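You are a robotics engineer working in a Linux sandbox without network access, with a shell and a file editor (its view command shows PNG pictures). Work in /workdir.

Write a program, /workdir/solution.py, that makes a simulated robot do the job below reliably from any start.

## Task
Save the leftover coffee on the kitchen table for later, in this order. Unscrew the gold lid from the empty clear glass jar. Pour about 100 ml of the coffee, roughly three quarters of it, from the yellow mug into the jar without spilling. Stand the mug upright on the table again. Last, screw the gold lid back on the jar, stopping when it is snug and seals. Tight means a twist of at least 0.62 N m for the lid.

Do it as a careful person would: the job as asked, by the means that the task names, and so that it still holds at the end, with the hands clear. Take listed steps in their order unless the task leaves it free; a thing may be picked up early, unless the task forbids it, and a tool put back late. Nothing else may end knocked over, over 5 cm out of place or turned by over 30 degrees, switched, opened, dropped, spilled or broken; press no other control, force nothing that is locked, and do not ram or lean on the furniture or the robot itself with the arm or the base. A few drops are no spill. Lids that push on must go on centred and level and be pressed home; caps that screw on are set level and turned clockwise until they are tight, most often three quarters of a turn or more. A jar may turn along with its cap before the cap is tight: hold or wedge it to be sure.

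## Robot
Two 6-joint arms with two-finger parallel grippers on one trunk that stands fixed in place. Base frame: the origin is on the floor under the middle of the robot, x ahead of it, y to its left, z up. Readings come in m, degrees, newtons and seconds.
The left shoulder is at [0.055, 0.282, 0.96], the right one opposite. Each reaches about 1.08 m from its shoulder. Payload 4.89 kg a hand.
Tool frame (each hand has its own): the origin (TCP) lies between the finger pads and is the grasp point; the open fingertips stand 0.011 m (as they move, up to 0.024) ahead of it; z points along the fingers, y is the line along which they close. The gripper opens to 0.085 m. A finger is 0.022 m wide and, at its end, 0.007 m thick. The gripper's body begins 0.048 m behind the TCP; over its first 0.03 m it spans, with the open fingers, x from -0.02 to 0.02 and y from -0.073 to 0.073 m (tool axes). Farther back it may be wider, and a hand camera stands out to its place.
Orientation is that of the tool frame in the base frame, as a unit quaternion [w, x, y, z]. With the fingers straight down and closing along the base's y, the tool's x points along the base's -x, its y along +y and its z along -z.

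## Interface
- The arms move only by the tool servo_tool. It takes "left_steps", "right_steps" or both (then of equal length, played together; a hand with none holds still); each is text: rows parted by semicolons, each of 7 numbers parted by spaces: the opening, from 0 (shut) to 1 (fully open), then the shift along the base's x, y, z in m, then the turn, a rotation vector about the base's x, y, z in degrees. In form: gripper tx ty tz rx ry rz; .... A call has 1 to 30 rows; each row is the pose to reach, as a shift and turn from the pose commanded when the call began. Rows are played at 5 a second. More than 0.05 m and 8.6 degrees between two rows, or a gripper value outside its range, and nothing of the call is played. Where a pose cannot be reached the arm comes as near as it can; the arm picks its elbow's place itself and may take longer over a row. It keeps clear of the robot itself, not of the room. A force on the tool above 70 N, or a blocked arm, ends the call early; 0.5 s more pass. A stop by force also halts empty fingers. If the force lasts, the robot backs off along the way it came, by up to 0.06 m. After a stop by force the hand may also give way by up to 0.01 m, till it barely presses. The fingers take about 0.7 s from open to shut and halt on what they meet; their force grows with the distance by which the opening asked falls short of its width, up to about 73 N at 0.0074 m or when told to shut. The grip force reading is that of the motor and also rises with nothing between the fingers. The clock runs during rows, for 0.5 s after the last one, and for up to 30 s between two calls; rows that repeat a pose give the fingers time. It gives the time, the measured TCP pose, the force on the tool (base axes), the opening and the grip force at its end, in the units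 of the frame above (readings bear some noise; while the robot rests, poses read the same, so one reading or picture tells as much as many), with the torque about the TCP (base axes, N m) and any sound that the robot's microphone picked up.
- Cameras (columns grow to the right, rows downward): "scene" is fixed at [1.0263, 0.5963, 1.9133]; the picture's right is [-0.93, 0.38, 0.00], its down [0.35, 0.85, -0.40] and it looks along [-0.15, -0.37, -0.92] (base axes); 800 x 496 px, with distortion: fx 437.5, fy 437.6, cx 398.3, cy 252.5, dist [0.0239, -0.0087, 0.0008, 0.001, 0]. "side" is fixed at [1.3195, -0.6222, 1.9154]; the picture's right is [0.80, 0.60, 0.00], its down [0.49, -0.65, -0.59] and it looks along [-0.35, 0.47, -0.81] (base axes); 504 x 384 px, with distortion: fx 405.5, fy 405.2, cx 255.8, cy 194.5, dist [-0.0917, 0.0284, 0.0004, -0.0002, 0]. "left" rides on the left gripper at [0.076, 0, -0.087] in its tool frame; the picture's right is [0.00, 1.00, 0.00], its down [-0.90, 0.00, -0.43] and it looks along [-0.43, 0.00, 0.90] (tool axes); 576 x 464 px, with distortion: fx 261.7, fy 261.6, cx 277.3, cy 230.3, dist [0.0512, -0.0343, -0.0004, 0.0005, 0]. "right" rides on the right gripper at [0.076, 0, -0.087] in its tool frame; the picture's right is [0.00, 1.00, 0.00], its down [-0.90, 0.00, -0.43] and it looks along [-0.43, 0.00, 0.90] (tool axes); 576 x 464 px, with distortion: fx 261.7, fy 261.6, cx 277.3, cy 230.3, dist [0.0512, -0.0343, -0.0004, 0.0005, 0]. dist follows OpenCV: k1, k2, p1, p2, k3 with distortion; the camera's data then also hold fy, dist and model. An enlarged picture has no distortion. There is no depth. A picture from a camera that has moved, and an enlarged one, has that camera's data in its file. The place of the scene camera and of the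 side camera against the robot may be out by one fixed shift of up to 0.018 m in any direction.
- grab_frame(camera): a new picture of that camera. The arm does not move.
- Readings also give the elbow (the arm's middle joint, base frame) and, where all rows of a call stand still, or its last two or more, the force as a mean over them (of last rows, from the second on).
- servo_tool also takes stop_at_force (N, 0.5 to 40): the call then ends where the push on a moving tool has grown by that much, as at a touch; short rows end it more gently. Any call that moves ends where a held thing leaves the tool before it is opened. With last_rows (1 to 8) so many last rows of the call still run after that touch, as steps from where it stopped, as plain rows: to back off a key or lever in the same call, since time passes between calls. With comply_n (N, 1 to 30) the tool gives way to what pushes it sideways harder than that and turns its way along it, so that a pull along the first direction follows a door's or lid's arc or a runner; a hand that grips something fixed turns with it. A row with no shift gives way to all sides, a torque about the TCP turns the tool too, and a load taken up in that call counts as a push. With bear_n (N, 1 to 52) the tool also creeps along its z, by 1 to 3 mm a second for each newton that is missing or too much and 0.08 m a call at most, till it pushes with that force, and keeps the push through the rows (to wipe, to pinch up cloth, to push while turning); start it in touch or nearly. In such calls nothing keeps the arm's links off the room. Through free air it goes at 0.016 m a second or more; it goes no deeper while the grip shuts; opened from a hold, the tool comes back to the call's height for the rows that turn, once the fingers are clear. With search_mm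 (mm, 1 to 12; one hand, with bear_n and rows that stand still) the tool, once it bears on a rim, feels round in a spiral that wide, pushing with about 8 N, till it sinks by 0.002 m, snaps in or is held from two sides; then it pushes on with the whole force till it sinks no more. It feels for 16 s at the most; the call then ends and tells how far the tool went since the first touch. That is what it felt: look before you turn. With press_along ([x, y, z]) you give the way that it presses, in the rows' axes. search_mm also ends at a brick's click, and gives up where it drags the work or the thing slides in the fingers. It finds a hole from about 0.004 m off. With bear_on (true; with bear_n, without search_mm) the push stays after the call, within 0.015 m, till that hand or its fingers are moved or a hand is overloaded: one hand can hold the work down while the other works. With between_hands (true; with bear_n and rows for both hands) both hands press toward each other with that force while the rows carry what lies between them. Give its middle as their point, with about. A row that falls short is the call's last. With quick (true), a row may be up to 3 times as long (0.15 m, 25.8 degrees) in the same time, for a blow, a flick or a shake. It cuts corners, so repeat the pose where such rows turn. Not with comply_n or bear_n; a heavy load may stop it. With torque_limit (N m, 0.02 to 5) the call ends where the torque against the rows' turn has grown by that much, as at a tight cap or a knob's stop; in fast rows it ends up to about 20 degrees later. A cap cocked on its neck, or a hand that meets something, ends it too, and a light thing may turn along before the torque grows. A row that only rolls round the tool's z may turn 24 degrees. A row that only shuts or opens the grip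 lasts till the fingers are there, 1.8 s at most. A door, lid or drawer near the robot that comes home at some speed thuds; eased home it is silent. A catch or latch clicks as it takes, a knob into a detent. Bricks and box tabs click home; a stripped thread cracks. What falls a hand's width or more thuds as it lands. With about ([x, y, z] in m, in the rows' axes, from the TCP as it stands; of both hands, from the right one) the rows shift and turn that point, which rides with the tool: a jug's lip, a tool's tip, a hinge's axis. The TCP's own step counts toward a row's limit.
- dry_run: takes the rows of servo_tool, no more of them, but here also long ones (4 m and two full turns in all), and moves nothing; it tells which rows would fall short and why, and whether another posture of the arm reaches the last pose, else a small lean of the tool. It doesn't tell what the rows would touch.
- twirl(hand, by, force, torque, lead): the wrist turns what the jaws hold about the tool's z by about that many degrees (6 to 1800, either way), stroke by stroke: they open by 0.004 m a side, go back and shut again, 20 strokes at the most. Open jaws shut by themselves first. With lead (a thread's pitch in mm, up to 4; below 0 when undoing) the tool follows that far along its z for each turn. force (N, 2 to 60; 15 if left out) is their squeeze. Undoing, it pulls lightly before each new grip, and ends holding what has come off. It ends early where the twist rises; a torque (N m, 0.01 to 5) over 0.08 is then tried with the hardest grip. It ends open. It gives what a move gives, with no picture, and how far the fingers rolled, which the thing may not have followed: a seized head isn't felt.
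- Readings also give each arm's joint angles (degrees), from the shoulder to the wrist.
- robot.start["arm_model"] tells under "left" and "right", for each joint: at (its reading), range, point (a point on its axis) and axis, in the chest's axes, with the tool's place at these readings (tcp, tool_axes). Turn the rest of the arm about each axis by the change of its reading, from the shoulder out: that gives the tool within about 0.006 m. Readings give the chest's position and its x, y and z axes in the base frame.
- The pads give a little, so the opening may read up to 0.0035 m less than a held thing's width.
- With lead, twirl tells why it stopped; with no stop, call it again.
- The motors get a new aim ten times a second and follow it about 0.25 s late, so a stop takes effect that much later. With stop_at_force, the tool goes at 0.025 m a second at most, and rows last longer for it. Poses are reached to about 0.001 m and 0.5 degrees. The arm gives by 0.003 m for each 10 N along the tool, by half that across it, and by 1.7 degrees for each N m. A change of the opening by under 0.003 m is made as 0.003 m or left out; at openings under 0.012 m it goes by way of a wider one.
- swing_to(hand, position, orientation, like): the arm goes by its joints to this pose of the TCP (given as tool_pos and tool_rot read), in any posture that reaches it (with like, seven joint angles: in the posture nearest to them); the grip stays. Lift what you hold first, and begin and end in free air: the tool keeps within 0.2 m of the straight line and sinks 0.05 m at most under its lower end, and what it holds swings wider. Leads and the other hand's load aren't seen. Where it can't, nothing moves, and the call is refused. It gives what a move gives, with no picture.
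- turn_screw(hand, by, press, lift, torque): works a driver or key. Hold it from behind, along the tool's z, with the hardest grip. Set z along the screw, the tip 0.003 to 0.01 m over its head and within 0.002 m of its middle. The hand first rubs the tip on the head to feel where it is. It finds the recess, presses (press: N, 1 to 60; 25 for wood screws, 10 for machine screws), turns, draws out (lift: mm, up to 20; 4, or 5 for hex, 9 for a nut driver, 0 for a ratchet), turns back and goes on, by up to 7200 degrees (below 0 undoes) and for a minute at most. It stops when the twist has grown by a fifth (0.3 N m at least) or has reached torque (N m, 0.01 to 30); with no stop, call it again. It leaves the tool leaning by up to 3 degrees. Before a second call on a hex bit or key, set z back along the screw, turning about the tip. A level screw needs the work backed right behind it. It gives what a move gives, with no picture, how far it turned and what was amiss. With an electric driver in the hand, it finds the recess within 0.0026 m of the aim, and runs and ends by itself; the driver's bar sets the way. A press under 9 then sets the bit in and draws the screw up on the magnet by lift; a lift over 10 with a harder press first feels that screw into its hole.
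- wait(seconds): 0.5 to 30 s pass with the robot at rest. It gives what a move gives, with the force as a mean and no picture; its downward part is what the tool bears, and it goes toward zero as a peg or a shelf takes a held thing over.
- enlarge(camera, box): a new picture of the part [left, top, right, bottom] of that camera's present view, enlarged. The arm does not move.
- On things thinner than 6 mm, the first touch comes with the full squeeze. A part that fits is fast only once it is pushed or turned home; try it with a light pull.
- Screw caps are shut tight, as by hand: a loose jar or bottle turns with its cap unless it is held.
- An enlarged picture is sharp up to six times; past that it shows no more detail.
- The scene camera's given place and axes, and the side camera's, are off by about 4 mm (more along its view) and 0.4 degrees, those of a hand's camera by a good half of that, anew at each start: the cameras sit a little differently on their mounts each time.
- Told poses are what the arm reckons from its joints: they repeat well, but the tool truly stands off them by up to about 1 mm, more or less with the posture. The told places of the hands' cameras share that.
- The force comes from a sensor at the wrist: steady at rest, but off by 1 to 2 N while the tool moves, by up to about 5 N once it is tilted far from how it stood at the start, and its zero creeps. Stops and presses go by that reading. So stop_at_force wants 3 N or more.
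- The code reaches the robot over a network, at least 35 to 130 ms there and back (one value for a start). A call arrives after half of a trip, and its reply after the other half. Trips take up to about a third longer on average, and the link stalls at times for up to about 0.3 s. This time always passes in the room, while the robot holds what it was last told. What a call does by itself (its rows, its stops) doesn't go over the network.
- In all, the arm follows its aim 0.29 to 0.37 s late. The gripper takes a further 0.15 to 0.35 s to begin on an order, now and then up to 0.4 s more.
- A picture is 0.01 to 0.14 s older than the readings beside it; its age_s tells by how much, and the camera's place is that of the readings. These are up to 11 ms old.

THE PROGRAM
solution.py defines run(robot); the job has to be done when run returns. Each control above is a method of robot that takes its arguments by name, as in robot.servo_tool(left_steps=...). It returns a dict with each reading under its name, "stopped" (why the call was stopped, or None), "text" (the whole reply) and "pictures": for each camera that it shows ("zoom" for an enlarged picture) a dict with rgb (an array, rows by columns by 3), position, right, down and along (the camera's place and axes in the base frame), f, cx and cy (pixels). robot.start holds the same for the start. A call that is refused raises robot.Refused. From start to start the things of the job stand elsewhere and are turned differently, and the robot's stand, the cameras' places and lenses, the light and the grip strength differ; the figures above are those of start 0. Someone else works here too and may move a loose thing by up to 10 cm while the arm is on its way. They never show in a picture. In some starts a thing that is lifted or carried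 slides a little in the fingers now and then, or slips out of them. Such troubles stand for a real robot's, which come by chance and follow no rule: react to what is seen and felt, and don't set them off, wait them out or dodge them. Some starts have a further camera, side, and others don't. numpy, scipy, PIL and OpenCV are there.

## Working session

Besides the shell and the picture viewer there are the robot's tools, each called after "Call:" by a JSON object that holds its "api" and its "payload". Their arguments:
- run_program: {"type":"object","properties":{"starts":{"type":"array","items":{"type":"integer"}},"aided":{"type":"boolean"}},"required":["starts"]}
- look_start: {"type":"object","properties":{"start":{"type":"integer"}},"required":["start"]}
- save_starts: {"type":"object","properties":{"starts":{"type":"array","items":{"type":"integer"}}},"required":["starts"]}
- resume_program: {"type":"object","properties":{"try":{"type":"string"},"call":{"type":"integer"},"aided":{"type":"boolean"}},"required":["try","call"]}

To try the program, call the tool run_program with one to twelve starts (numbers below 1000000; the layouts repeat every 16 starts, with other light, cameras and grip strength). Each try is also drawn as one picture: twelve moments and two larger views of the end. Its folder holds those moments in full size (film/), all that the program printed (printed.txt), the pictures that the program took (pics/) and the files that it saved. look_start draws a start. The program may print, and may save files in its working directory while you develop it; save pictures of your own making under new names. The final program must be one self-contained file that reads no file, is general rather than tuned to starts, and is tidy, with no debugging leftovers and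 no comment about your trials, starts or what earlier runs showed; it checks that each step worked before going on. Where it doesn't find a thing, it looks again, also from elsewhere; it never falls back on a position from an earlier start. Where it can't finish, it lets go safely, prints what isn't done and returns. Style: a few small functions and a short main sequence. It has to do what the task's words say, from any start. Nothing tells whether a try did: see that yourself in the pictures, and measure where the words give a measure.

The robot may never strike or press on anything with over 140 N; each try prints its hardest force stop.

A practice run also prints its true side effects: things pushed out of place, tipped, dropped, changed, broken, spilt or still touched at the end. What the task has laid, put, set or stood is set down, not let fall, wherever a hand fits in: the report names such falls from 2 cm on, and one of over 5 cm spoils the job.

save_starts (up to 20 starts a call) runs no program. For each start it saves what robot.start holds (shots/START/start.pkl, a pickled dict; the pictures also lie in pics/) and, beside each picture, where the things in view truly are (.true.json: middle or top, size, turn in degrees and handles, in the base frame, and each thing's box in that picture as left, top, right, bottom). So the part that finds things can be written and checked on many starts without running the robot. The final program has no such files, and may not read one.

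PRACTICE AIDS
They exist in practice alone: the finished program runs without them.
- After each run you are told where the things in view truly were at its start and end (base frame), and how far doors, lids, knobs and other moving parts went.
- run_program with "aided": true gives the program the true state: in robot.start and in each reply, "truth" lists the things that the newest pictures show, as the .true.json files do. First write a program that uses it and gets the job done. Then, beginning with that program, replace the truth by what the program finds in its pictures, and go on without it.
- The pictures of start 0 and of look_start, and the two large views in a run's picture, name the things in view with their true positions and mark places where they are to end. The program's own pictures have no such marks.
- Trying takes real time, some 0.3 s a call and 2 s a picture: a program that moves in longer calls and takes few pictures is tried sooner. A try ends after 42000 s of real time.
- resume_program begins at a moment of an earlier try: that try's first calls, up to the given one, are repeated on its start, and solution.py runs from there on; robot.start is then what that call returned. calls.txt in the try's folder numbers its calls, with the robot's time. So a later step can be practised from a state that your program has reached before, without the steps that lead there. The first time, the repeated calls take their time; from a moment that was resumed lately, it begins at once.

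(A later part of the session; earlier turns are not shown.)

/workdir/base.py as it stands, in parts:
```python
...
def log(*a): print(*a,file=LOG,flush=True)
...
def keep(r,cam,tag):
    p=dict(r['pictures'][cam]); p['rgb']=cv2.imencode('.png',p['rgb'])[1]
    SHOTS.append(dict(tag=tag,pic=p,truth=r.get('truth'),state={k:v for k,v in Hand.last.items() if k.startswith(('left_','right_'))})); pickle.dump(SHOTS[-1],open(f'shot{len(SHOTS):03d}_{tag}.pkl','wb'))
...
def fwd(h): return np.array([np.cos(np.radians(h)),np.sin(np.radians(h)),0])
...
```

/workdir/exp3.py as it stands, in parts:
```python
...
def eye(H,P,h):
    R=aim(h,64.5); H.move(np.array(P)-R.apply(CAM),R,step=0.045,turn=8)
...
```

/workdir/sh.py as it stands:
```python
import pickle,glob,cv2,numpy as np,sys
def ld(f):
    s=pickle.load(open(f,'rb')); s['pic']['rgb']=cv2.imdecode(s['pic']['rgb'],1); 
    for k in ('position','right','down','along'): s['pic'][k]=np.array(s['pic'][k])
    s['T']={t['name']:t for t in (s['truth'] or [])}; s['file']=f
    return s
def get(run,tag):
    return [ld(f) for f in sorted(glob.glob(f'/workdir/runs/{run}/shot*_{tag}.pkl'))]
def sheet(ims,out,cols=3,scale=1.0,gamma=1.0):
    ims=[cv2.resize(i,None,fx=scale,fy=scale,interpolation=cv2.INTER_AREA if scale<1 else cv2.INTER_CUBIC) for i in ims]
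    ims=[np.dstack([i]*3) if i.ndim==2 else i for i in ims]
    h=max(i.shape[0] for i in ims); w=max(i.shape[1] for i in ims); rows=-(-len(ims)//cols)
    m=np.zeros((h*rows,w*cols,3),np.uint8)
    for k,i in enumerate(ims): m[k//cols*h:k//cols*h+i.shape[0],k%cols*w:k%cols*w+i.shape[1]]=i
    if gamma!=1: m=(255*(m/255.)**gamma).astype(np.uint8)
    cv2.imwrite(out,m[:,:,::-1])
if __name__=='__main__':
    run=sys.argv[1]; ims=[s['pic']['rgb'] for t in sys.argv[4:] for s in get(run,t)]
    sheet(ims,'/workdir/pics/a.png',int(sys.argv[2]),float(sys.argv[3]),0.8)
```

View /workdir/pics/a.png

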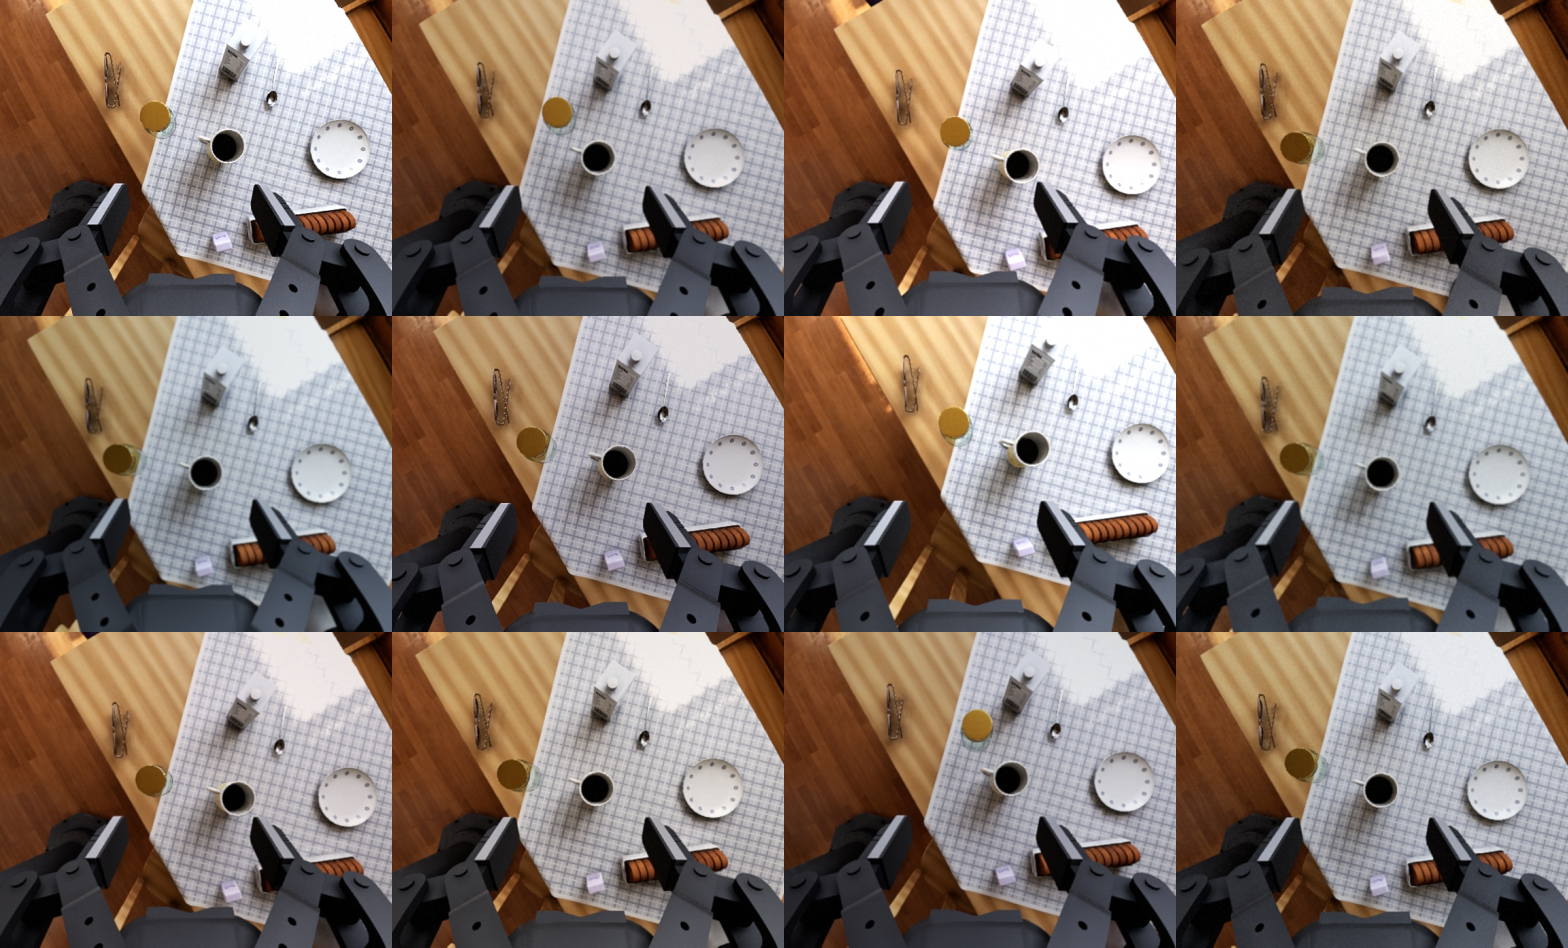

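View /workdir/pics/b.png

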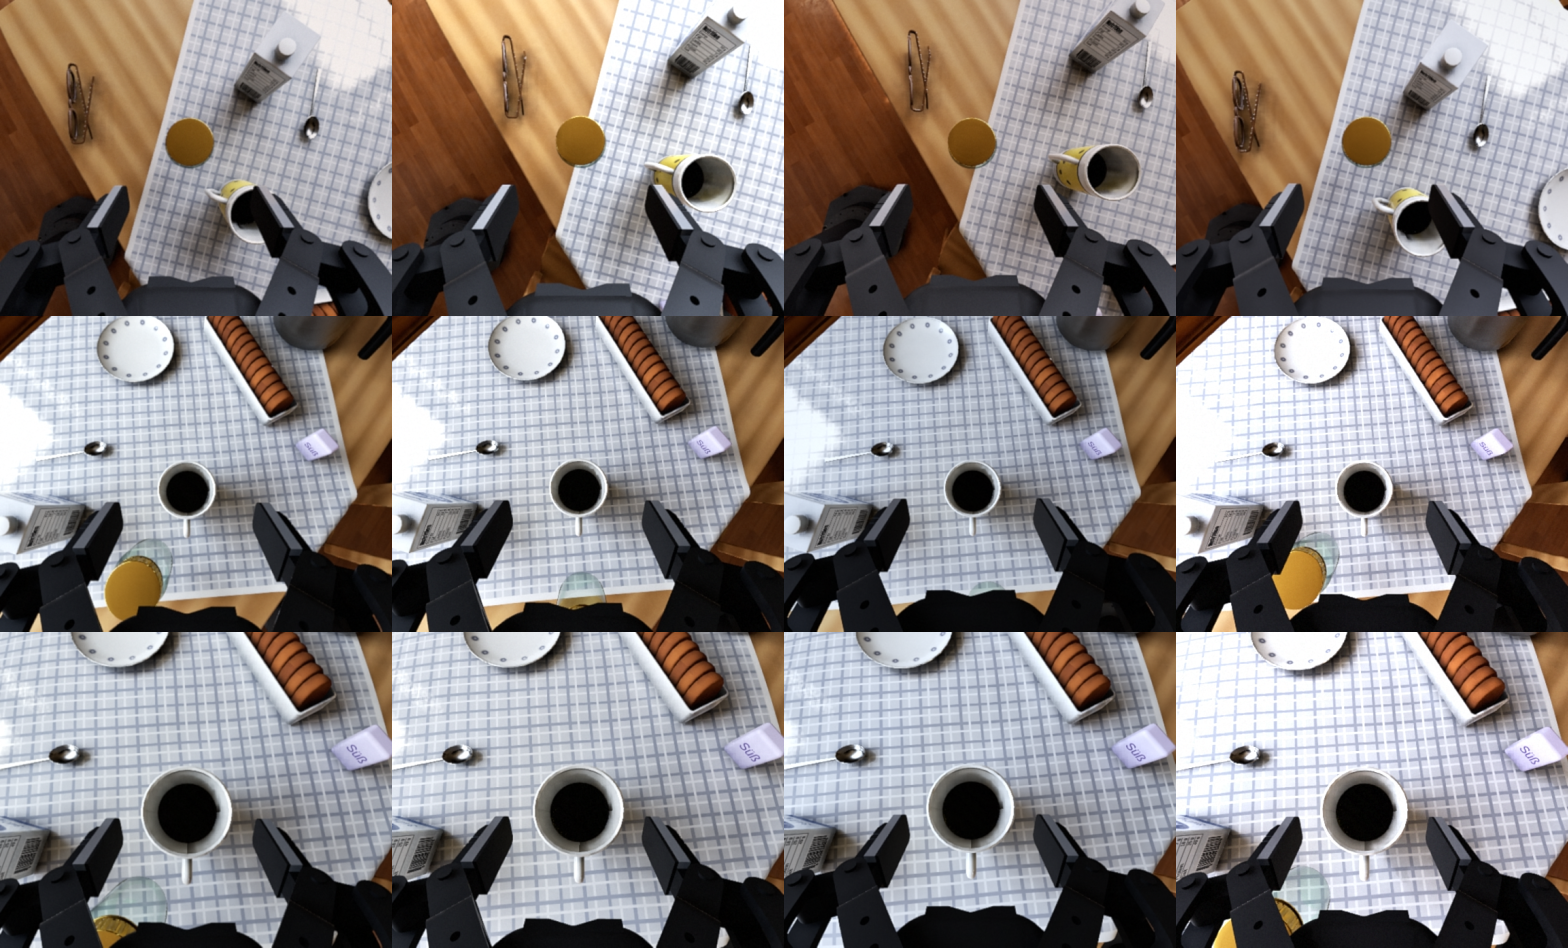

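```bash
cd /workdir && cat > vis.py <<'EOF'
import numpy as np, cv2
from scipy.spatial.transform import Rotation as Rot
UP=np.array([0,0,1.])
def project(pic, points):
    d = points - pic["position"]
    x, y = (d @ pic[k] / (d @ pic["along"]) for k in ("right", "down"))
    k1, k2, p1, p2, k3 = pic.get("dist", np.zeros(5))
    r2 = np.minimum(x * x + y * y, 2.5)
    g = 1 + r2 * (k1 + r2 * (k2 + r2 * k3))
    x, y = x * g + 2 * p1 * x * y + p2 * (r2 + 2 * x * x), y * g + 2 * p2 * x * y + p1 * (r2 + 2 * y * y)
    return pic["f"] * x + pic["cx"], pic.get("fy", pic["f"]) * y + pic["cy"]
def sample(pic, image, points):
    from scipy.ndimage import map_coordinates
    u, v = project(pic, points)
    return map_coordinates(image, [v, u], order=1, mode="nearest")
def darkness(pic):
    return -np.log(pic["rgb"].mean(axis=2) + 20)
def goldness(pic):
    r, g, b = np.moveaxis(pic["rgb"].astype(float), 2, 0)
    return 2 * (g - b) / (g + b + 20)
def grid(span, step):
    axes = [step * np.arange(-round(s / step), round(s / step) + 1) for s in span]
    return np.stack(np.meshgrid(*axes, indexing="ij"), axis=-1).reshape(-1, 3)
def fit_outline(pic, image, points, inward, span, steps=(0.003,0.001,0.0003), signed=True, soft=0.3, gap=0.0006):
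    best = np.zeros(3)
    for step in steps:
        shifts = best + grid(span, step)
        at, side = points + shifts[:, None], max(step,gap) * inward
        jump = sample(pic, image, at + side) - sample(pic, image, at - side)
        if not signed: jump=abs(jump)
        score = np.tanh(jump / soft).mean(axis=1)
        best, span = shifts[score.argmax()], np.minimum(span, 1.7 * step)
    return best, score.max()
def circle(radius, axis=UP, n=48):
    a = np.linspace(0, 2 * np.pi, n, endpoint=False)
    e = np.cross(axis, [0.6,0.8,0]); e/=np.linalg.norm(e)
    out = np.outer(np.cos(a), e) + np.outer(np.sin(a), np.cross(axis, e))
    return radius * out, -out
EOF
cat > t2.py <<'EOF'
from sh import *
from vis import *
import time
np.set_printoptions(precision=1,suppress=True,linewidth=170)
def tool(s,side):
    p=s['pic']; 
    R=Rot.from_quat(np.roll(s['state'][side+'_tool_rot'],-1)); P=np.array(s['state'][side+'_tool_pos']); return P,R
def finger(zt=0.0115,w=0.011,yi=0.0426):
    pts=[];inw=[]
    for sg in (-1,1):
        for x in np.linspace(-0.008,0.008,8): pts.append([x,sg*yi,zt]); inw.append([0,sg,0])
        for z in np.linspace(-0.018,0.006,8): pts.append([-w,sg*yi,z]); inw.append([0,sg,0])
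        for y in np.linspace(0.001,0.005,5): pts.append([w,sg*(yi+y),zt]); inw.append([0,0,-1.2])
    return np.array(pts),np.array(inw,float)
def camframe(p):
    s,c=0.4305,0.9026
    y=p['right']; z=c*p['along']-s*p['down']; x=-s*p['along']-c*p['down']
    return Rot.from_matrix(np.c_[x,y,z])
def calib(p,**k):
    R=camframe(p); P=p['position']-R.apply([0.076,0,-0.087]); pts,inw=finger(**k)
    sh,sc=fit_outline(p,darkness(p),P+R.apply(pts),R.apply(inw),[0.008]*3,steps=(0.0015,0.0006,0.0002),soft=0.8,gap=0.0006)
    return -R.inv().apply(sh),sc
if __name__=='__main__':
  A=[]
  for r in range(16,28):
    out=[]
    for side,tags in (('right',('survey','eye_jar')),('left',('mug_far','mug_near'))):
        for t in tags:
            for s in get(f'010_start{r}',t):
                t0=time.time(); o,sc=calib(s['pic']); out.append(f'{o*1000} {sc:.2f}'); A.append(o)
                P,R=tool(s,side); 
        out.append('|')
    print(r,*out)
  print(np.mean(A,0)*1000,np.std(A,0)*1000,time.time()-t0)
  for r in (16,17,18):
    for side,t in (('right','eye_jar'),('left','mug_near')):
        s=get(f'010_start{r}',t)[0]; P,R=tool(s,side); p=s['pic']; print(side,R.inv().apply(p['position']-P)*1000,(R.inv()*camframe(p)).as_rotvec(degrees=True)*10, p['dist'],p['f'])
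EOF
python3 t2.py
```

```text
16 [ 0.5 -1.3 -0.6] 0.51 [ 0.2 -0.7 -0.2] 0.37 [ 5.9 -3.8 -8.1] 0.45 | [ 1.6 -3.  -0.2] 0.65 [ 1.4 -3.  -0.4] 0.64 |
17 [ 1.7 -0.8 -0.9] 0.43 [ 1.5 -0.8 -0.8] 0.55 [ 1.1 -1.1 -0.6] 0.39 | [-2.9  0.8  6.1] 0.65 [-3.1  0.8  5.9] 0.63 |
18 [-1.6 -0.  -0.7] 0.46 [ 0.9 -1.4 -4.5] 0.36 [ 0.5 -0.8 -3.3] 0.42 | [-1.6 -0.9 -1.4] 0.65 [-1.1 -0.9 -1.2] 0.65 |
19 [ 2.  -0.7  2.3] 0.44 [ 2.  -0.9  2.5] 0.53 [ 6.1 -3.  -3.3] 0.38 | [-0.7  0.8 -2.3] 0.64 [-0.2  0.8 -2. ] 0.63 |
20 [ 1.  -0.9 -4.1] 0.35 [ 1.  -1.  -2.9] 0.48 [-6.5  2.7  5.6] 0.34 | [-2.6 -0.7  1. ] 0.62 [-2.4 -0.7  1.2] 0.62 |
21 [-0.3  0.4  0.1] 0.43 [ 2.6 -1.3 -0.5] 0.34 [ 6.4 -3.3 -5.5] 0.41 | [ 0.2  0.6 -0.1] 0.65 [-0.2  0.7 -0.4] 0.64 |
22 [-2.1 -0.8  3.3] 0.49 [-2.  -0.9  2.9] 0.39 [ 1.5 -2.6 -1. ] 0.38 | [-3.6  2.3  5.4] 0.66 [-4.   2.4  5.4] 0.66 |
23 [ 8.5 -4.  -7.8] 0.38 [ 1.8 -0.1  2. ] 0.47 [ 2.8 -1.4 -2.2] 0.35 | [-0.8  1.2  3.9] 0.67 [-0.9  1.2  4. ] 0.66 |
24 [ 0.5 -0.5 -0.6] 0.47 [ 8.  -3.7 -8.3] 0.37 [ 5.4 -2.7 -6.5] 0.38 | [-2.1  0.9  0.1] 0.68 [-2.1  1.   0.3] 0.64 |
25 [0.6 0.  0.4] 0.48 [0.3 0.3 0.5] 0.51 [ 3.1 -1.5 -3.3] 0.39 | [0.9 2.3 3.8] 0.69 [0.8 2.3 3.5] 0.66 |
26 [-1.2 -1.   1.7] 0.45 [ 6.4 -4.5 -5.7] 0.37 [-1.4 -0.9  1. ] 0.53 | [-0.3  0.6  1.1] 0.64 [-0.8  0.7  0.8] 0.62 |
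27 [0.2 0.3 1.1] 0.45 [-0.3  0.4  1.2] 0.54 [ 3.5 -1.6 -3.8] 0.40 | [-1.   0.9 -1.5] 0.68 [-0.8  0.9 -1.3] 0.65 |
[ 0.6 -0.5 -0.3] [2.9 1.7 3.4] 0.02229022979736328
right [ 75.7  -0.1 -86.1] [ 1.  -0.9  0.2] [ 0.1 -0.  -0.   0.   0. ] 261.7
left [ 75.2   0.6 -85.4] [ 0.2 -0.2 -0.5] [ 0.1 -0.  -0.   0.   0. ] 261.7
right [ 75.3   0.3 -87.3] [ 1.2 -0.1 -1.2] [ 0.1 -0.  -0.   0.   0. ] 261.7
left [ 75.   -0.2 -85.3] [-0.6 -0.7 -1.6] [ 0.1 -0.  -0.   0.   0. ] 261.7
right [ 75.6   0.3 -86.6] [ 1.   1.  -0.2] [ 0.1 -0.  -0.   0.   0. ] 261.7
left [ 74.9  -0.1 -86.2] [ 1.1 -0.6  0.1] [ 0.1 -0.  -0.   0.   0. ] 261.7
```

```bash
cd /workdir && sed -i 's/pic\["rgb"\].mean(axis=2) + 20/pic["rgb"].max(axis=2) + 20.0/' vis.py && cat > t3.py <<'EOF'
from t2 import *
import json
def load(f):
    p=json.load(open(f.replace('.png','.json'))); p={k:(np.array(v) if isinstance(v,list) else v) for k,v in p.items()}
    p['rgb']=cv2.imread(f)[:,:,::-1].copy(); return p
st=pickle.load(open('shots/3/start.pkl','rb')); print(st.keys(), st['pictures']['left'].keys())
for n in range(0,16,3):
  st=pickle.load(open(f'shots/{n}/start.pkl','rb'))
  for side in ('left','right'):
    R=Rot.from_quat(np.roll(st[side+'_tool_rot'],-1)); p=st['pictures'][side]
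    for k in ('position','right','down','along'): p[k]=np.array(p[k])
    o,sc=calib(p)
    print(n,side,np.round(st[side+'_tool_pos'],2).tolist(),np.round(R.inv().apply(p['position']-st[side+'_tool_pos'])*1000,2).tolist(),np.round(R.inv().apply(p['along']),4).tolist(),o*1000,round(sc,2))
for r in range(16,28):
    out=[]
    for side,tags in (('right',('survey','eye_jar')),('left',('mug_far',))):
        for t in tags:
            for s in get(f'010_start{r}',t):
                o,sc=calib(s['pic']); out.append(f'{o*1000} {sc:.2f}')
        out.append('|')
    print(r,*out)
EOF
python3 t3.py; ls runs/010_start16/pics
```

```text
dict_keys(['stopped', 'text', 't', 'left_tool_pos', 'left_tool_rot', 'left_ft_force', 'left_torque', 'left_opening', 'left_grasp_force', 'left_joint angles', 'left_elbow', 'right_tool_pos', 'right_tool_rot', 'right_ft_force', 'right_torque', 'right_opening', 'right_grasp_force', 'right_joint angles', 'right_elbow', 'chest position', 'chest axes', 'pictures', 'arm_model']) dict_keys(['position', 'right', 'down', 'along', 'f', 'cx', 'cy', 'fy', 'dist', 'model', 'age_s', 'rgb'])
0 left [0.59, 0.27, 1.08] [76.4, -0.4, -85.9] [-0.4307, -0.0014, 0.9025] [-3.9 -1.3 -0.2] 0.57
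0 right [0.54, -0.14, 1.11] [75.6, 0.4, -87.0] [-0.431, -0.0016, 0.9024] [-2.5 -0.6  2.5] 0.64
3 left [0.56, 0.29, 1.16] [75.9, -0.33, -85.5] [-0.4286, -0.0007, 0.9035] [-0.   0.3  2.3] 0.5
3 right [0.61, -0.28, 1.09] [75.83, 0.3, -86.85] [-0.4285, 0.0002, 0.9036] [ 5.3 -2.1 -4.3] 0.5
6 left [0.52, 0.2, 1.13] [75.83, 0.4, -86.05] [-0.4294, -0.0013, 0.9032] [-1.8 -0.2 -2.2] 0.55
6 right [0.53, -0.17, 1.1] [75.4, -0.0, -87.0] [-0.431, 0.0011, 0.9023] [-0.3  0.6 -3.6] 0.61
9 left [0.61, 0.3, 1.08] [75.7, -0.9, -85.6] [-0.4312, 0.0004, 0.9022] [-0.3  2.8 -2.7] 0.63
9 right [0.54, -0.16, 1.1] [76.2, -0.08, -86.9] [-0.4311, 0.0002, 0.9023] [-0.8 -0.7  0.7] 0.63
12 left [0.53, 0.27, 1.08] [75.3, -0.1, -85.9] [-0.43, -0.0002, 0.9028] [-0.1  1.5 -1.4] 0.65
12 right [0.58, -0.26, 1.11] [75.6, 0.0, -87.1] [-0.4302, -0.0003, 0.9027] [ 3.4 -1.7 -1.5] 0.43
15 left [0.59, 0.31, 1.14] [76.0, 0.5, -85.7] [-0.4305, 0.0005, 0.9026] [1.5 1.7 1.1] 0.54
15 right [0.51, -0.22, 1.18] [75.37, 0.15, -86.65] [-0.4304, 0.0014, 0.9026] [ 10.7  -6.9 -10.9] 0.55
16 [ 0.5 -1.3 -0.6] 0.60 [ 0.6 -1.1 -2.1] 0.52 [ 1.5 -1.2 -2.1] 0.45 | [ 1.6 -3.  -0.2] 0.65 |
17 [ 1.5 -0.8 -0.8] 0.53 [ 1.5 -0.8 -0.8] 0.62 [ 1.  -1.1 -0.4] 0.41 | [-2.9  0.8  6.1] 0.64 |
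18 [-1.6 -0.  -0.7] 0.57 [-1.4 -0.  -1.1] 0.48 [-1.3  0.1 -1.3] 0.50 | [-1.6 -0.9 -1.4] 0.65 |
19 [ 1.8 -0.7  2.6] 0.55 [ 1.7 -0.7  2.6] 0.60 [ 3.8 -1.6  0.1] 0.38 | [-0.7  0.8 -2.3] 0.64 |
20 [ 0.9 -0.9 -3.7] 0.47 [ 1.  -1.  -2.7] 0.56 [ 2.5 -1.8 -5.3] 0.37 | [-2.6 -0.7  1. ] 0.61 |
21 [-0.2  0.2  4.1] 0.52 [-0.5  0.2  3.3] 0.44 [ 6.4 -3.3 -5.5] 0.42 | [ 0.2  0.6 -0.1] 0.64 |
22 [-2.1 -0.8  3.3] 0.60 [-1.8 -0.9  3.5] 0.52 [-1.4 -0.9  2.9] 0.44 | [-3.6  2.3  5.4] 0.66 |
23 [-1.1  0.5  2.2] 0.47 [-1.   0.5  2.4] 0.55 [ 2.8 -1.4 -1.9] 0.37 | [-0.8  1.2  3.9] 0.66 |
24 [ 0.6 -0.4 -0.7] 0.57 [ 0.7 -0.4 -0.9] 0.50 [ 3.3 -1.8 -4.2] 0.40 | [-2.1  0.9  0.1] 0.67 |
25 [0.4 0.  0.8] 0.58 [0.3 0.1 0.5] 0.59 [ 3.2 -1.5 -3.5] 0.39 | [0.9 2.3 3.8] 0.69 |
26 [-1.2 -1.   1.7] 0.55 [-1.1 -1.   0.9] 0.48 [-1.4 -0.9  1. ] 0.55 | [-0.3  0.6  1.1] 0.63 |
27 [0.1 0.3 1.4] 0.56 [-0.1  0.3  1.3] 0.62 [ 1.4 -0.4 -0.9] 0.41 | [-1.2  1.  -1.8] 0.68 |
000_left.json
000_left.png
000_right.json
000_right.png
000_scene.json
000_scene.png
000_side.json
000_side.png
004_right.json
004_right.png
006_right.json
006_right.png
008_right.json
008_right.png
012_left.json
012_left.png
015_left.json
015_left.png
```

```bash
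cd /workdir && cat > t4.py <<'EOF'
from t2 import *
from base import fwd
def fixed(p,o):
    q=dict(p); q['position']=p['position']+camframe(p).apply(o); return q
def radial(p,c,img,rs):
    pts,inw=circle(1.0,n=90)
    return np.array([sample(p,img,c+r*pts) for r in rs])
if __name__=='__main__':
  import matplotlib; matplotlib.use('Agg'); import matplotlib.pyplot as plt
  E={}
  for r in range(16,28):
    far,near=get(f'010_start{r}','mug_far')[0],get(f'010_start{r}','mug_near')[0]
    o,_=calib(near['pic']); m=near['T']['mug']; c=np.array(m['centre'])-0.0155*fwd(130)+0.049*UP
    out=[]
    for nm,s in (('far',far),('near',near)):
        p=fixed(s['pic'],o); d=darkness(p)
        pts,inw=circle(0.0325); sh,sc=fit_outline(p,d,c-0.055*UP+pts,inw,[0.006,0.006,0.03],soft=1.5); E.setdefault(nm+'cof',[]).append(sh-0.055*UP); out.append(f'{(sh-0.055*UP)*1000} {sc:.2f}')
        pts,inw=circle(0.033); sh,sc=fit_outline(p,d,c+pts,inw,[0.006,0.006,0.009],soft=0.3); E.setdefault(nm+'in',[]).append(sh); out.append(f'{sh*1000} {sc:.2f}')
        pts,inw=circle(0.036); sh,sc=fit_outline(p,-d,c+pts,inw,[0.006,0.006,0.009],soft=0.3,signed=False); E.setdefault(nm+'out',[]).append(sh); out.append(f'{sh*1000} {sc:.2f}')
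    print(r,*out)
  for k,v in E.items(): print(k,np.mean(v,0)*1000,np.std(v,0)*1000)
EOF
python3 t4.py 2>&1 | tail -20
```

```text
Traceback (most recent call last):
  File "/workdir/t4.py", line 9, in <module>
    import matplotlib; matplotlib.use('Agg'); import matplotlib.pyplot as plt
    ^^^^^^^^^^^^^^^^^
ModuleNotFoundError: No module named 'matplotlib'
```

```bash
cd /workdir && sed -i '/matplotlib/d' t4.py && python3 t4.py 2>&1 | tail -20; cat > t5.py <<'EOF'
from t4 import *
ims=[]
for r in (17,22,26):
    s=get(f'010_start{r}','mug_near')[0]; o,_=calib(s['pic']); p=fixed(s['pic'],o); m=s['T']['mug']; c=np.array(m['centre'])-0.0155*fwd(130)+0.049*UP
    pts,inw=circle(0.036); sh,sc=fit_outline(p,darkness(p),c+pts,inw,[0.006,0.006,0.0],soft=0.3,signed=False)
    pts,_=circle(1.0,n=720); rs=np.arange(0.028,0.0421,0.0001)
    im=np.array([sample(p,p['rgb'][...,1].astype(float),c+sh+q*pts) for q in rs]).astype(np.uint8); im=np.dstack([im]*3)
    for q in (0.033,0.036): im[int(round((q-0.028)/0.0001)),::6]=(255,0,0)
    ims.append(im)
sheet(ims,'pics/a.png',1,1.6)
EOF
python3 t5.py
```

```text
16 [ -0.7  -1.3 -58.8] 0.40 [  3.6  -0.3 -15.8] 0.70 [-1.1 -1.6 -7.2] 0.66 [ -0.6  -1.3 -58.5] 0.51 [  4.    2.  -15.8] 0.55 [-0.7 -1.3 -6.2] 0.74
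17 [  1.    0.3 -58.8] 0.38 [  5.3   2.  -15.8] 0.71 [ 0.6 -0.3 -8.3] 0.68 [  0.7   0.3 -58.8] 0.48 [  5.3   3.7 -15.5] 0.60 [ 0.6  0.  -5.8] 0.76
18 [  0.3   0.  -55.8] 0.39 [  4.3   1.3 -14.8] 0.72 [-0.1 -0.6 -7.5] 0.67 [  0.    0.  -55.8] 0.44 [  3.9   3.7 -14.9] 0.59 [ 0.  -0.3 -5.4] 0.77
19 [  0.   -1.  -52.8] 0.31 [  4.3   0.4 -12.2] 0.70 [-0.1 -1.6 -6.6] 0.64 [  0.6  -0.7 -55.8] 0.43 [  6.6   0.7 -15.8] 0.59 [ 0.  -1.  -5.1] 0.75
20 [ -0.6  -0.4 -55.8] 0.30 [  4.3   0.7 -15.8] 0.72 [-0.4 -1.6 -9.6] 0.64 [ -0.3  -0.7 -58.8] 0.42 [  4.    2.6 -15.8] 0.61 [-0.7 -1.  -5.8] 0.73
21 [  1.3   0.  -52.8] 0.42 [  5.3   1.4 -12.6] 0.70 [ 1.  -0.7 -6.2] 0.64 [  0.3  -0.3 -52.8] 0.39 [  6.6   1.1 -15.8] 0.56 [ 0.6 -0.3 -4.7] 0.77
22 [ -0.4  -1.  -52.8] 0.33 [  4.    1.  -13.5] 0.74 [-0.1 -1.6 -7.4] 0.68 [ -0.3  -0.7 -55.8] 0.45 [  4.6   3.  -15.8] 0.60 [-0.4 -0.9 -5.2] 0.77
23 [  0.3   0.  -52.8] 0.37 [  5.    1.  -14.9] 0.71 [ 0.3 -0.7 -7.4] 0.75 [ -1.   -0.7 -52.8] 0.35 [  4.3   3.  -14.6] 0.57 [-0.1 -0.6 -6.2] 0.76
24 [ -0.3  -0.3 -55.8] 0.38 [  4.    0.7 -13.4] 0.74 [-0.4 -1.  -7.1] 0.68 [ -0.4  -0.3 -55.8] 0.46 [  4.2   3.4 -15.8] 0.61 [-0.4 -0.6 -5.2] 0.77
25 [ -0.4   0.3 -55.8] 0.45 [ 2.4  2.3 -8.2] 0.71 [-0.7  0.  -6.3] 0.67 [ -0.4   0.  -55.8] 0.54 [  3.7   3.9 -12.8] 0.55 [-0.3  0.  -5.1] 0.80
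26 [  0.3   0.  -55.8] 0.42 [  4.6   1.1 -14.8] 0.72 [-0.1 -0.9 -7. ] 0.60 [  0.    0.3 -55.8] 0.50 [  5.5   2.2 -15.8] 0.53 [-0.3 -0.3 -5. ] 0.73
27 [  0.    0.3 -55.8] 0.40 [  4.    1.7 -14.6] 0.72 [-0.4 -0.3 -7.4] 0.67 [  0.    0.3 -55.8] 0.44 [  3.7   4.  -14.6] 0.59 [ 0.   0.  -6.4] 0.77
farcof [  0.0667  -0.2583 -55.3   ] [0.5893 0.533  2.0616]
farin [  4.2583   1.1083 -13.8667] [0.7599 0.6788 2.0698]
farout [-0.125  -0.9083 -7.3333] [0.5387 0.553  0.875 ]
nearcof [ -0.1167  -0.3167 -56.025 ] [0.4687 0.4913 1.886 ]
nearin [  4.7     2.775 -15.25 ] [1.0108 1.0425 0.8732]
nearout [-0.1417 -0.525  -5.5083] [0.4051 0.4265 0.5299]
```

View /workdir/pics/a.png

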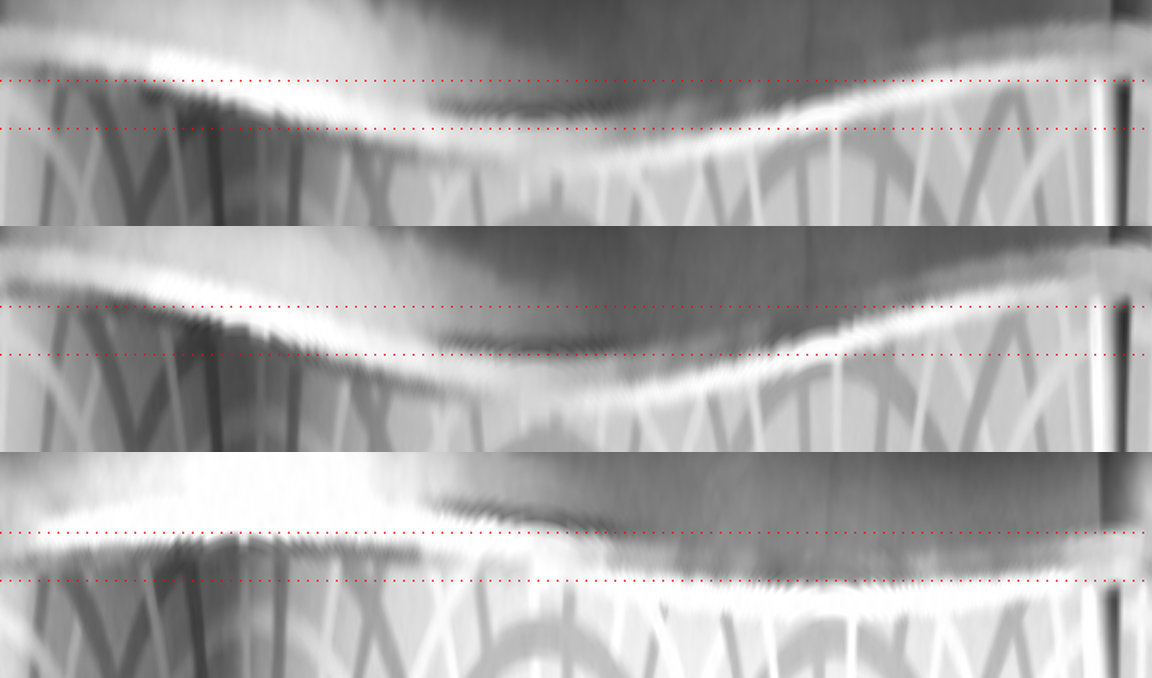

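```bash
cd /workdir && python3 - <<'EOF'
s=open('vis.py').read()
a=s.index('def darkness'); b=s.index('def circle')
s=s[:a]+'''def darkness(pic):
    return -np.sqrt(pic["rgb"].max(axis=2) / 255 + 0.05)
def goldness(pic):
    r, g, b = np.moveaxis(pic["rgb"].astype(float), 2, 0)
    return (g - b) / (g + b + 20)
def grid(span, step):
    axes = [step * np.arange(-round(s / step), round(s / step) + 1) for s in span]
    return np.stack(np.meshgrid(*axes, indexing="ij"), axis=-1).reshape(-1, 3)
from scipy.optimize import minimize
def fit_outline(pic, image, points, inward, span, soft=0.1, step=None):
    pixel = np.linalg.norm(points.mean(axis=0) - pic["position"]) / pic["f"]
    def score(shifts, gap):
        at = points + shifts[..., None, :]
        jump = sample(pic, image, at + gap * inward) - sample(pic, image, at - gap * inward)
        return np.tanh(jump / soft).mean(axis=-1)
    step = step or max(2 * pixel, max(span) / 60)
    shifts = grid(span, step)
    best = shifts[score(shifts, step).argmax()]
    free = np.array(span) > 0
    for gap in (2 * pixel, pixel):
        simplex = np.vstack([np.zeros(3), step * np.eye(3)])
        best = best + free * minimize(lambda s: -score(best + free * s, gap), np.zeros(3), method="Nelder-Mead", options=dict(initial_simplex=simplex, xatol=3e-5)).x
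    return best, score(best, 2 * pixel)
'''+s[b:]
open('vis.py','w').write(s)
s=open('t2.py').read()
s=s.replace("[0.008]*3,steps=(0.0015,0.0006,0.0002),soft=0.8,gap=0.0006)","[0.008]*3,soft=0.3)")
open('t2.py','w').write(s)
EOF
cat > t4.py <<'EOF'
from t2 import *
from base import fwd
def fixed(p,o):
    q=dict(p); q['position']=p['position']+camframe(p).apply(o); return q
if __name__=='__main__':
  E={}
  for r in range(16,28):
    far,near=get(f'010_start{r}','mug_far')[0],get(f'010_start{r}','mug_near')[0]
    o,so=calib(near['pic']); o2,_=calib(far['pic']); m=near['T']['mug']; c=np.array(m['centre'])-0.0155*fwd(130)+0.049*UP
    out=[f'{o*1000} {(o2-o)*1000} {so:.2f}']; E.setdefault('cal',[]).append(o)
    for nm,s in (('far',far),('near',near)):
        p=fixed(s['pic'],o); d=darkness(p); t0=time.time()
        pts,inw=circle(0.0325); sh,sc=fit_outline(p,d,c-0.055*UP+pts,inw,[0.006,0.006,0.03],soft=0.5); E.setdefault(nm+'cof',[]).append(sh-0.055*UP); out.append(f'{(sh-0.055*UP)*1000} {sc:.2f}')
        for rr in (0.0343,):
          pts,inw=circle(1.0); P=np.vstack([pts*(rr-0.0009),pts*(rr+0.0009)]); I=np.vstack([inw,-inw])
          sh,sc=fit_outline(p,d,c+P,I,[0.006,0.006,0.009],soft=0.1); E.setdefault(nm+'ridge',[]).append(sh); out.append(f'{sh*1000} {sc:.2f}')
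    E.setdefault('dcof',[]).append(E['farcof'][-1]-E['nearcof'][-1])
    print(r,*out)
  print(time.time()-t0)
  for k,v in E.items(): print(k,np.mean(v,0)*1000,np.std(v,0)*1000)
EOF
python3 t4.py
```

```text
16 [ 1.4534 -3.0113 -0.4112] [0.131  0.0112 0.2471] 0.63 [ -0.9496  -1.2626 -56.3825] 0.59 [-0.0628  0.0913  3.5084] 0.69 [ -0.4782  -1.3284 -57.4545] 0.57 [ 0.3577 -0.044   1.3174] 0.75
17 [-3.004   0.8164  5.8104] [ 0.0928 -0.0113  0.0869] 0.61 [  0.932    0.3757 -59.2306] 0.61 [1.4383 1.4199 3.0531] 0.67 [  0.8132   0.3337 -58.8029] 0.55 [1.3798 1.1366 0.3228] 0.72
18 [-1.1055 -0.99   -1.2323] [ 1.0846 -0.0548  1.0346] 0.63 [  0.2115   0.1258 -57.4471] 0.62 [0.8051 1.2003 3.2476] 0.66 [  0.2117   0.2028 -57.8507] 0.54 [0.7185 1.0442 1.0423] 0.74
19 [-0.1946  0.7985 -1.9898] [-0.3306  0.0099 -0.1853] 0.61 [  0.6976  -1.1439 -57.9783] 0.60 [0.8798 0.2241 3.8987] 0.67 [  0.5598  -0.6352 -57.5032] 0.55 [0.7559 0.4136 1.9983] 0.70
20 [-2.2097 -0.6999  0.9482] [ 1.0961 -0.0316  1.2737] 0.62 [  0.3057  -0.7277 -60.0159] 0.58 [0.7846 0.5833 3.0671] 0.63 [ -0.2309  -0.7612 -59.2707] 0.54 [0.312  0.1634 0.9317] 0.69
21 [-0.1063  0.6366 -0.5945] [0.2129 0.0167 0.2054] 0.61 [  1.5021  -0.1282 -55.7465] 0.69 [1.731  0.9736 4.2252] 0.65 [  0.8183  -0.2251 -56.7249] 0.59 [1.1985 0.8219 1.6554] 0.70
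22 [-3.9493  2.3898  5.1546] [0.2829 0.032  0.037 ] 0.63 [  0.2237  -0.8782 -57.4002] 0.61 [0.5206 0.3175 3.6994] 0.69 [ -0.2229  -0.6269 -57.73  ] 0.57 [0.3011 0.2844 1.1474] 0.73
23 [-0.8273  1.2071  3.9927] [ 0.0894 -0.0006  0.0144] 0.63 [  0.4656  -0.2368 -56.9112] 0.63 [1.0246 0.9064 3.5109] 0.70 [  0.131   -0.3544 -57.4833] 0.58 [0.5314 0.6508 0.8485] 0.73
24 [-2.0386  0.9465  0.214 ] [-0.1502  0.0293 -0.0139] 0.62 [ -0.1121  -0.4364 -57.631 ] 0.62 [0.3791 0.7303 3.912 ] 0.69 [ -0.3661  -0.3    -56.965 ] 0.56 [0.161  0.657  1.9563] 0.72
25 [0.9003 2.3391 3.4792] [0.0346 0.003  0.0348] 0.64 [ -0.4501   0.2597 -56.0627] 0.66 [0.2749 1.2131 3.1696] 0.69 [ -0.3209   0.0426 -56.9731] 0.61 [0.4405 0.9444 1.4709] 0.73
26 [-0.6997  0.6508  0.5725] [ 0.3957 -0.0308  0.3841] 0.61 [  0.2239   0.1245 -57.1497] 0.70 [0.5348 1.0877 3.7372] 0.54 [  0.0892   0.2571 -57.4444] 0.63 [0.4222 1.108  1.7621] 0.55
27 [-0.7407  0.8741 -1.4064] [-0.1761 -0.0142 -0.2635] 0.61 [ -0.0209   0.2039 -57.3802] 0.60 [0.5226 1.2779 2.307 ] 0.67 [  0.0834   0.3784 -58.1365] 0.54 [0.6238 1.4042 0.5198] 0.76
0.06479096412658691
cal [-1.0435  0.4965  1.2115] [1.4863 1.4146 2.5822]
farcof [  0.2525  -0.3104 -57.4447] [0.6069 0.5471 1.1697]
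farridge [0.7361 0.8354 3.4447] [0.4748 0.4254 0.4914]
nearcof [  0.0906  -0.2514 -57.6949] [0.4273 0.501  0.7146]
nearridge [0.6002 0.7154 1.2477] [0.3524 0.4227 0.5202]
dcof [ 0.1618 -0.059   0.2503] [0.3053 0.1894 0.6357]
```

```bash
cd /workdir && cat > t5.py <<'EOF'
from t4 import *
np.set_printoptions(precision=1,suppress=True,linewidth=170)
E={}
for r in range(16,28):
    S=get(f'010_start{r}','survey')+get(f'010_start{r}','eye_jar')
    o,so=max((calib(s['pic']) for s in S),key=lambda x:x[1]); T=S[1]['T']
    lid=np.array(T['lid']['centre'])+0.0075*UP; mug=np.array(T['mug']['centre'])-0.0155*fwd(130)
    out=[f'{so:.2f}']
    for nm,s in zip(('s0','s1','eye'),S):
        p=fixed(s['pic'],o); t0=time.time()
        pts,inw=circle(0.0312,n=32); c=np.array([0.82,0.05,0.853])
        if nm!='eye':
            sh,sc=fit_outline(p,goldness(p),c+pts,inw,[0.25,0.25,0],soft=0.3); e=c+sh-lid; E.setdefault(nm+'lid',[]).append(e); out.append(f'lid {np.round(e*1000,1)} {sc:.2f}')
            pts,inw=circle(0.0325,n=32); c=np.array([0.82,0.05,0.791])
            sh,sc=fit_outline(p,darkness(p),c+pts,inw,[0.25,0.25,0],soft=0.3); e=(c+sh-mug)*[1,1,0]; E.setdefault(nm+'mug',[]).append(e); out.append(f'mug {np.round(e*1000,1)} {sc:.2f}')
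        else:
            sh,sc=fit_outline(p,goldness(p),lid+pts,inw,[0.01,0.01,0.01],soft=0.3); E.setdefault(nm+'lid',[]).append(sh); out.append(f'{np.round(sh*1000,1)} {sc:.2f}')
        if nm=='s1': dt=time.time()-t0
    print(r,*out)
print(dt)
for k,v in E.items(): print(k,np.round(np.mean(v,0)*1000,1),np.round(np.std(v,0)*1000,1))
EOF
python3 t5.py
```

```text
16 0.55 lid [ 0.4 -3.3  0.5] 0.60 mug [12.3  5.7 -0. ] 0.64 lid [ 0.3 -1.9  0.5] 0.72 mug [ 5.6 -1.4 -0. ] 0.75 [ 0.4  0.7 -8.7] 0.78
17 0.61 lid [-0.5 -3.8  0.5] 0.76 mug [ 7.2  5.  -0. ] 0.69 lid [ 0.2 -2.   0.5] 0.81 mug [ 0.2  0.4 -0. ] 0.87 [ -0.6  -0.2 -10.4] 0.89
18 0.55 lid [-1.8 -0.7  0.5] 0.72 mug [11.6  3.2 -0. ] 0.67 lid [-1.1  0.5  0.5] 0.75 mug [ 7.2 -4.4 -0. ] 0.73 [ 0.2  1.2 -8.9] 0.81
19 0.59 lid [1.1 0.7 0.5] 0.60 mug [ 5.9  8.2 -0. ] 0.72 lid [0.7 1.  0.5] 0.69 mug [ 0.1  2.4 -0. ] 0.89 [-0.2  2.  -8.3] 0.79
20 0.56 lid [ 2.7 -2.1  0.5] 0.48 mug [ 6.9  6.4 -0. ] 0.64 lid [3.6 0.3 0.5] 0.44 mug [ 0.   0.7 -0. ] 0.84 [ -0.8   1.2 -11.5] 0.75
21 0.48 lid [-3.2 -0.9  0.5] 0.67 mug [11.   7.3 -0. ] 0.66 lid [-2.6 -0.4  0.5] 0.73 mug [ 4.  -0.7 -0. ] 0.76 [-1.7 -0.6 -3.2] 0.76
22 0.59 lid [-0.4 -1.7  0.5] 0.63 mug [21.3  9.8 -0. ] 0.59 lid [-0.2 -0.5  0.5] 0.71 mug [15.5 -0.6 -0. ] 0.64 [ 0.3  1.1 -9. ] 0.76
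23 0.55 lid [ 3.3 -2.8  0.5] 0.46 mug [ 7.4  5.6 -0. ] 0.68 lid [ 4.2 -0.5  0.5] 0.43 mug [ 1.   0.3 -0. ] 0.86 [ -0.2   0.4 -12.6] 0.75
24 0.54 lid [-0.5 -1.4  0.5] 0.64 mug [11.8  1.5 -0. ] 0.66 lid [-0.1 -1.5  0.5] 0.72 mug [ 6.9 -7.  -0. ] 0.72 [-0.4  0.6 -9.9] 0.78
25 0.58 lid [ 1.2 -0.9  0.5] 0.65 mug [ 6.7  6.5 -0. ] 0.72 lid [ 2.1 -0.1  0.5] 0.67 mug [ 1.1  0.6 -0. ] 0.89 [-0.6  0.9 -7.4] 0.79
26 0.56 lid [ 0.5 -4.   0.5] 0.72 mug [14.5  5.2 -0. ] 0.65 lid [ 0.  -3.2  0.5] 0.83 mug [ 7.1 -2.6 -0. ] 0.72 [ 1.2 -0.3 -9.3] 0.89
27 0.61 lid [-3.1 -0.9  0.5] 0.64 mug [ 4.4  6.2 -0. ] 0.68 lid [-0.4  0.5  0.5] 0.65 mug [-1.3  1.6 -0. ] 0.85 [-0.8  0.9 -8. ] 0.75
0.17161250114440918
s0lid [-0.  -1.8  0.5] [1.9 1.4 0. ]
s0mug [10.1  5.9  0. ] [4.5 2.1 0. ]
s1lid [ 0.6 -0.6  0.5] [1.8 1.2 0. ]
s1mug [ 4.  -0.9  0. ] [4.6 2.6 0. ]
eyelid [-0.3  0.7 -8.9] [0.7 0.7 2.2]
```

```bash
cd /workdir && cat >> t4.py <<'EOF'
def plan(p,c,half,px):
    g=np.arange(-half,half+px/2,px); X,Y=np.meshgrid(g,g,indexing='ij'); P=np.dstack([c[0]-X,c[1]-Y,c[2]+0*X])
    return np.dstack([sample(p,p['rgb'][...,k].astype(float),P) for k in range(3)]).astype(np.uint8)
EOF
cat > t6.py <<'EOF'
from t4 import *
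ims=[]
for r in (17,22,26,24):
    for t in ('mug_far',):
        s=get(f'010_start{r}',t)[0]; p=fixed(s['pic'],calib(s['pic'])[0]); mug=np.array(s['T']['mug']['centre'])-0.0155*fwd(130); mug[2]=0.83
        ims.append(plan(p,mug,0.085,0.0005))
for r in (0,1,2,6):
    s=get(f'009_start{r}','mug_far')[0]; p=fixed(s['pic'],calib(s['pic'])[0]); j=np.array(s['T']['empty jar']['centre']) if 'empty jar' in s['T'] else np.zeros(3); j[2]=0.83
    ims.append(plan(p,j,0.06,0.00035))
for r in (0,1,6,8):
    s=get(f'009_start{r}','ring_top')[0]; p=s['pic']; j=np.array(s['T']['empty jar']['centre']); j[2]=0.83
    ims.append(plan(p,j,0.06,0.00035))
sheet(ims,'pics/a.png',4,1)
EOF
python3 t6.py
```

```text
(no output)
```

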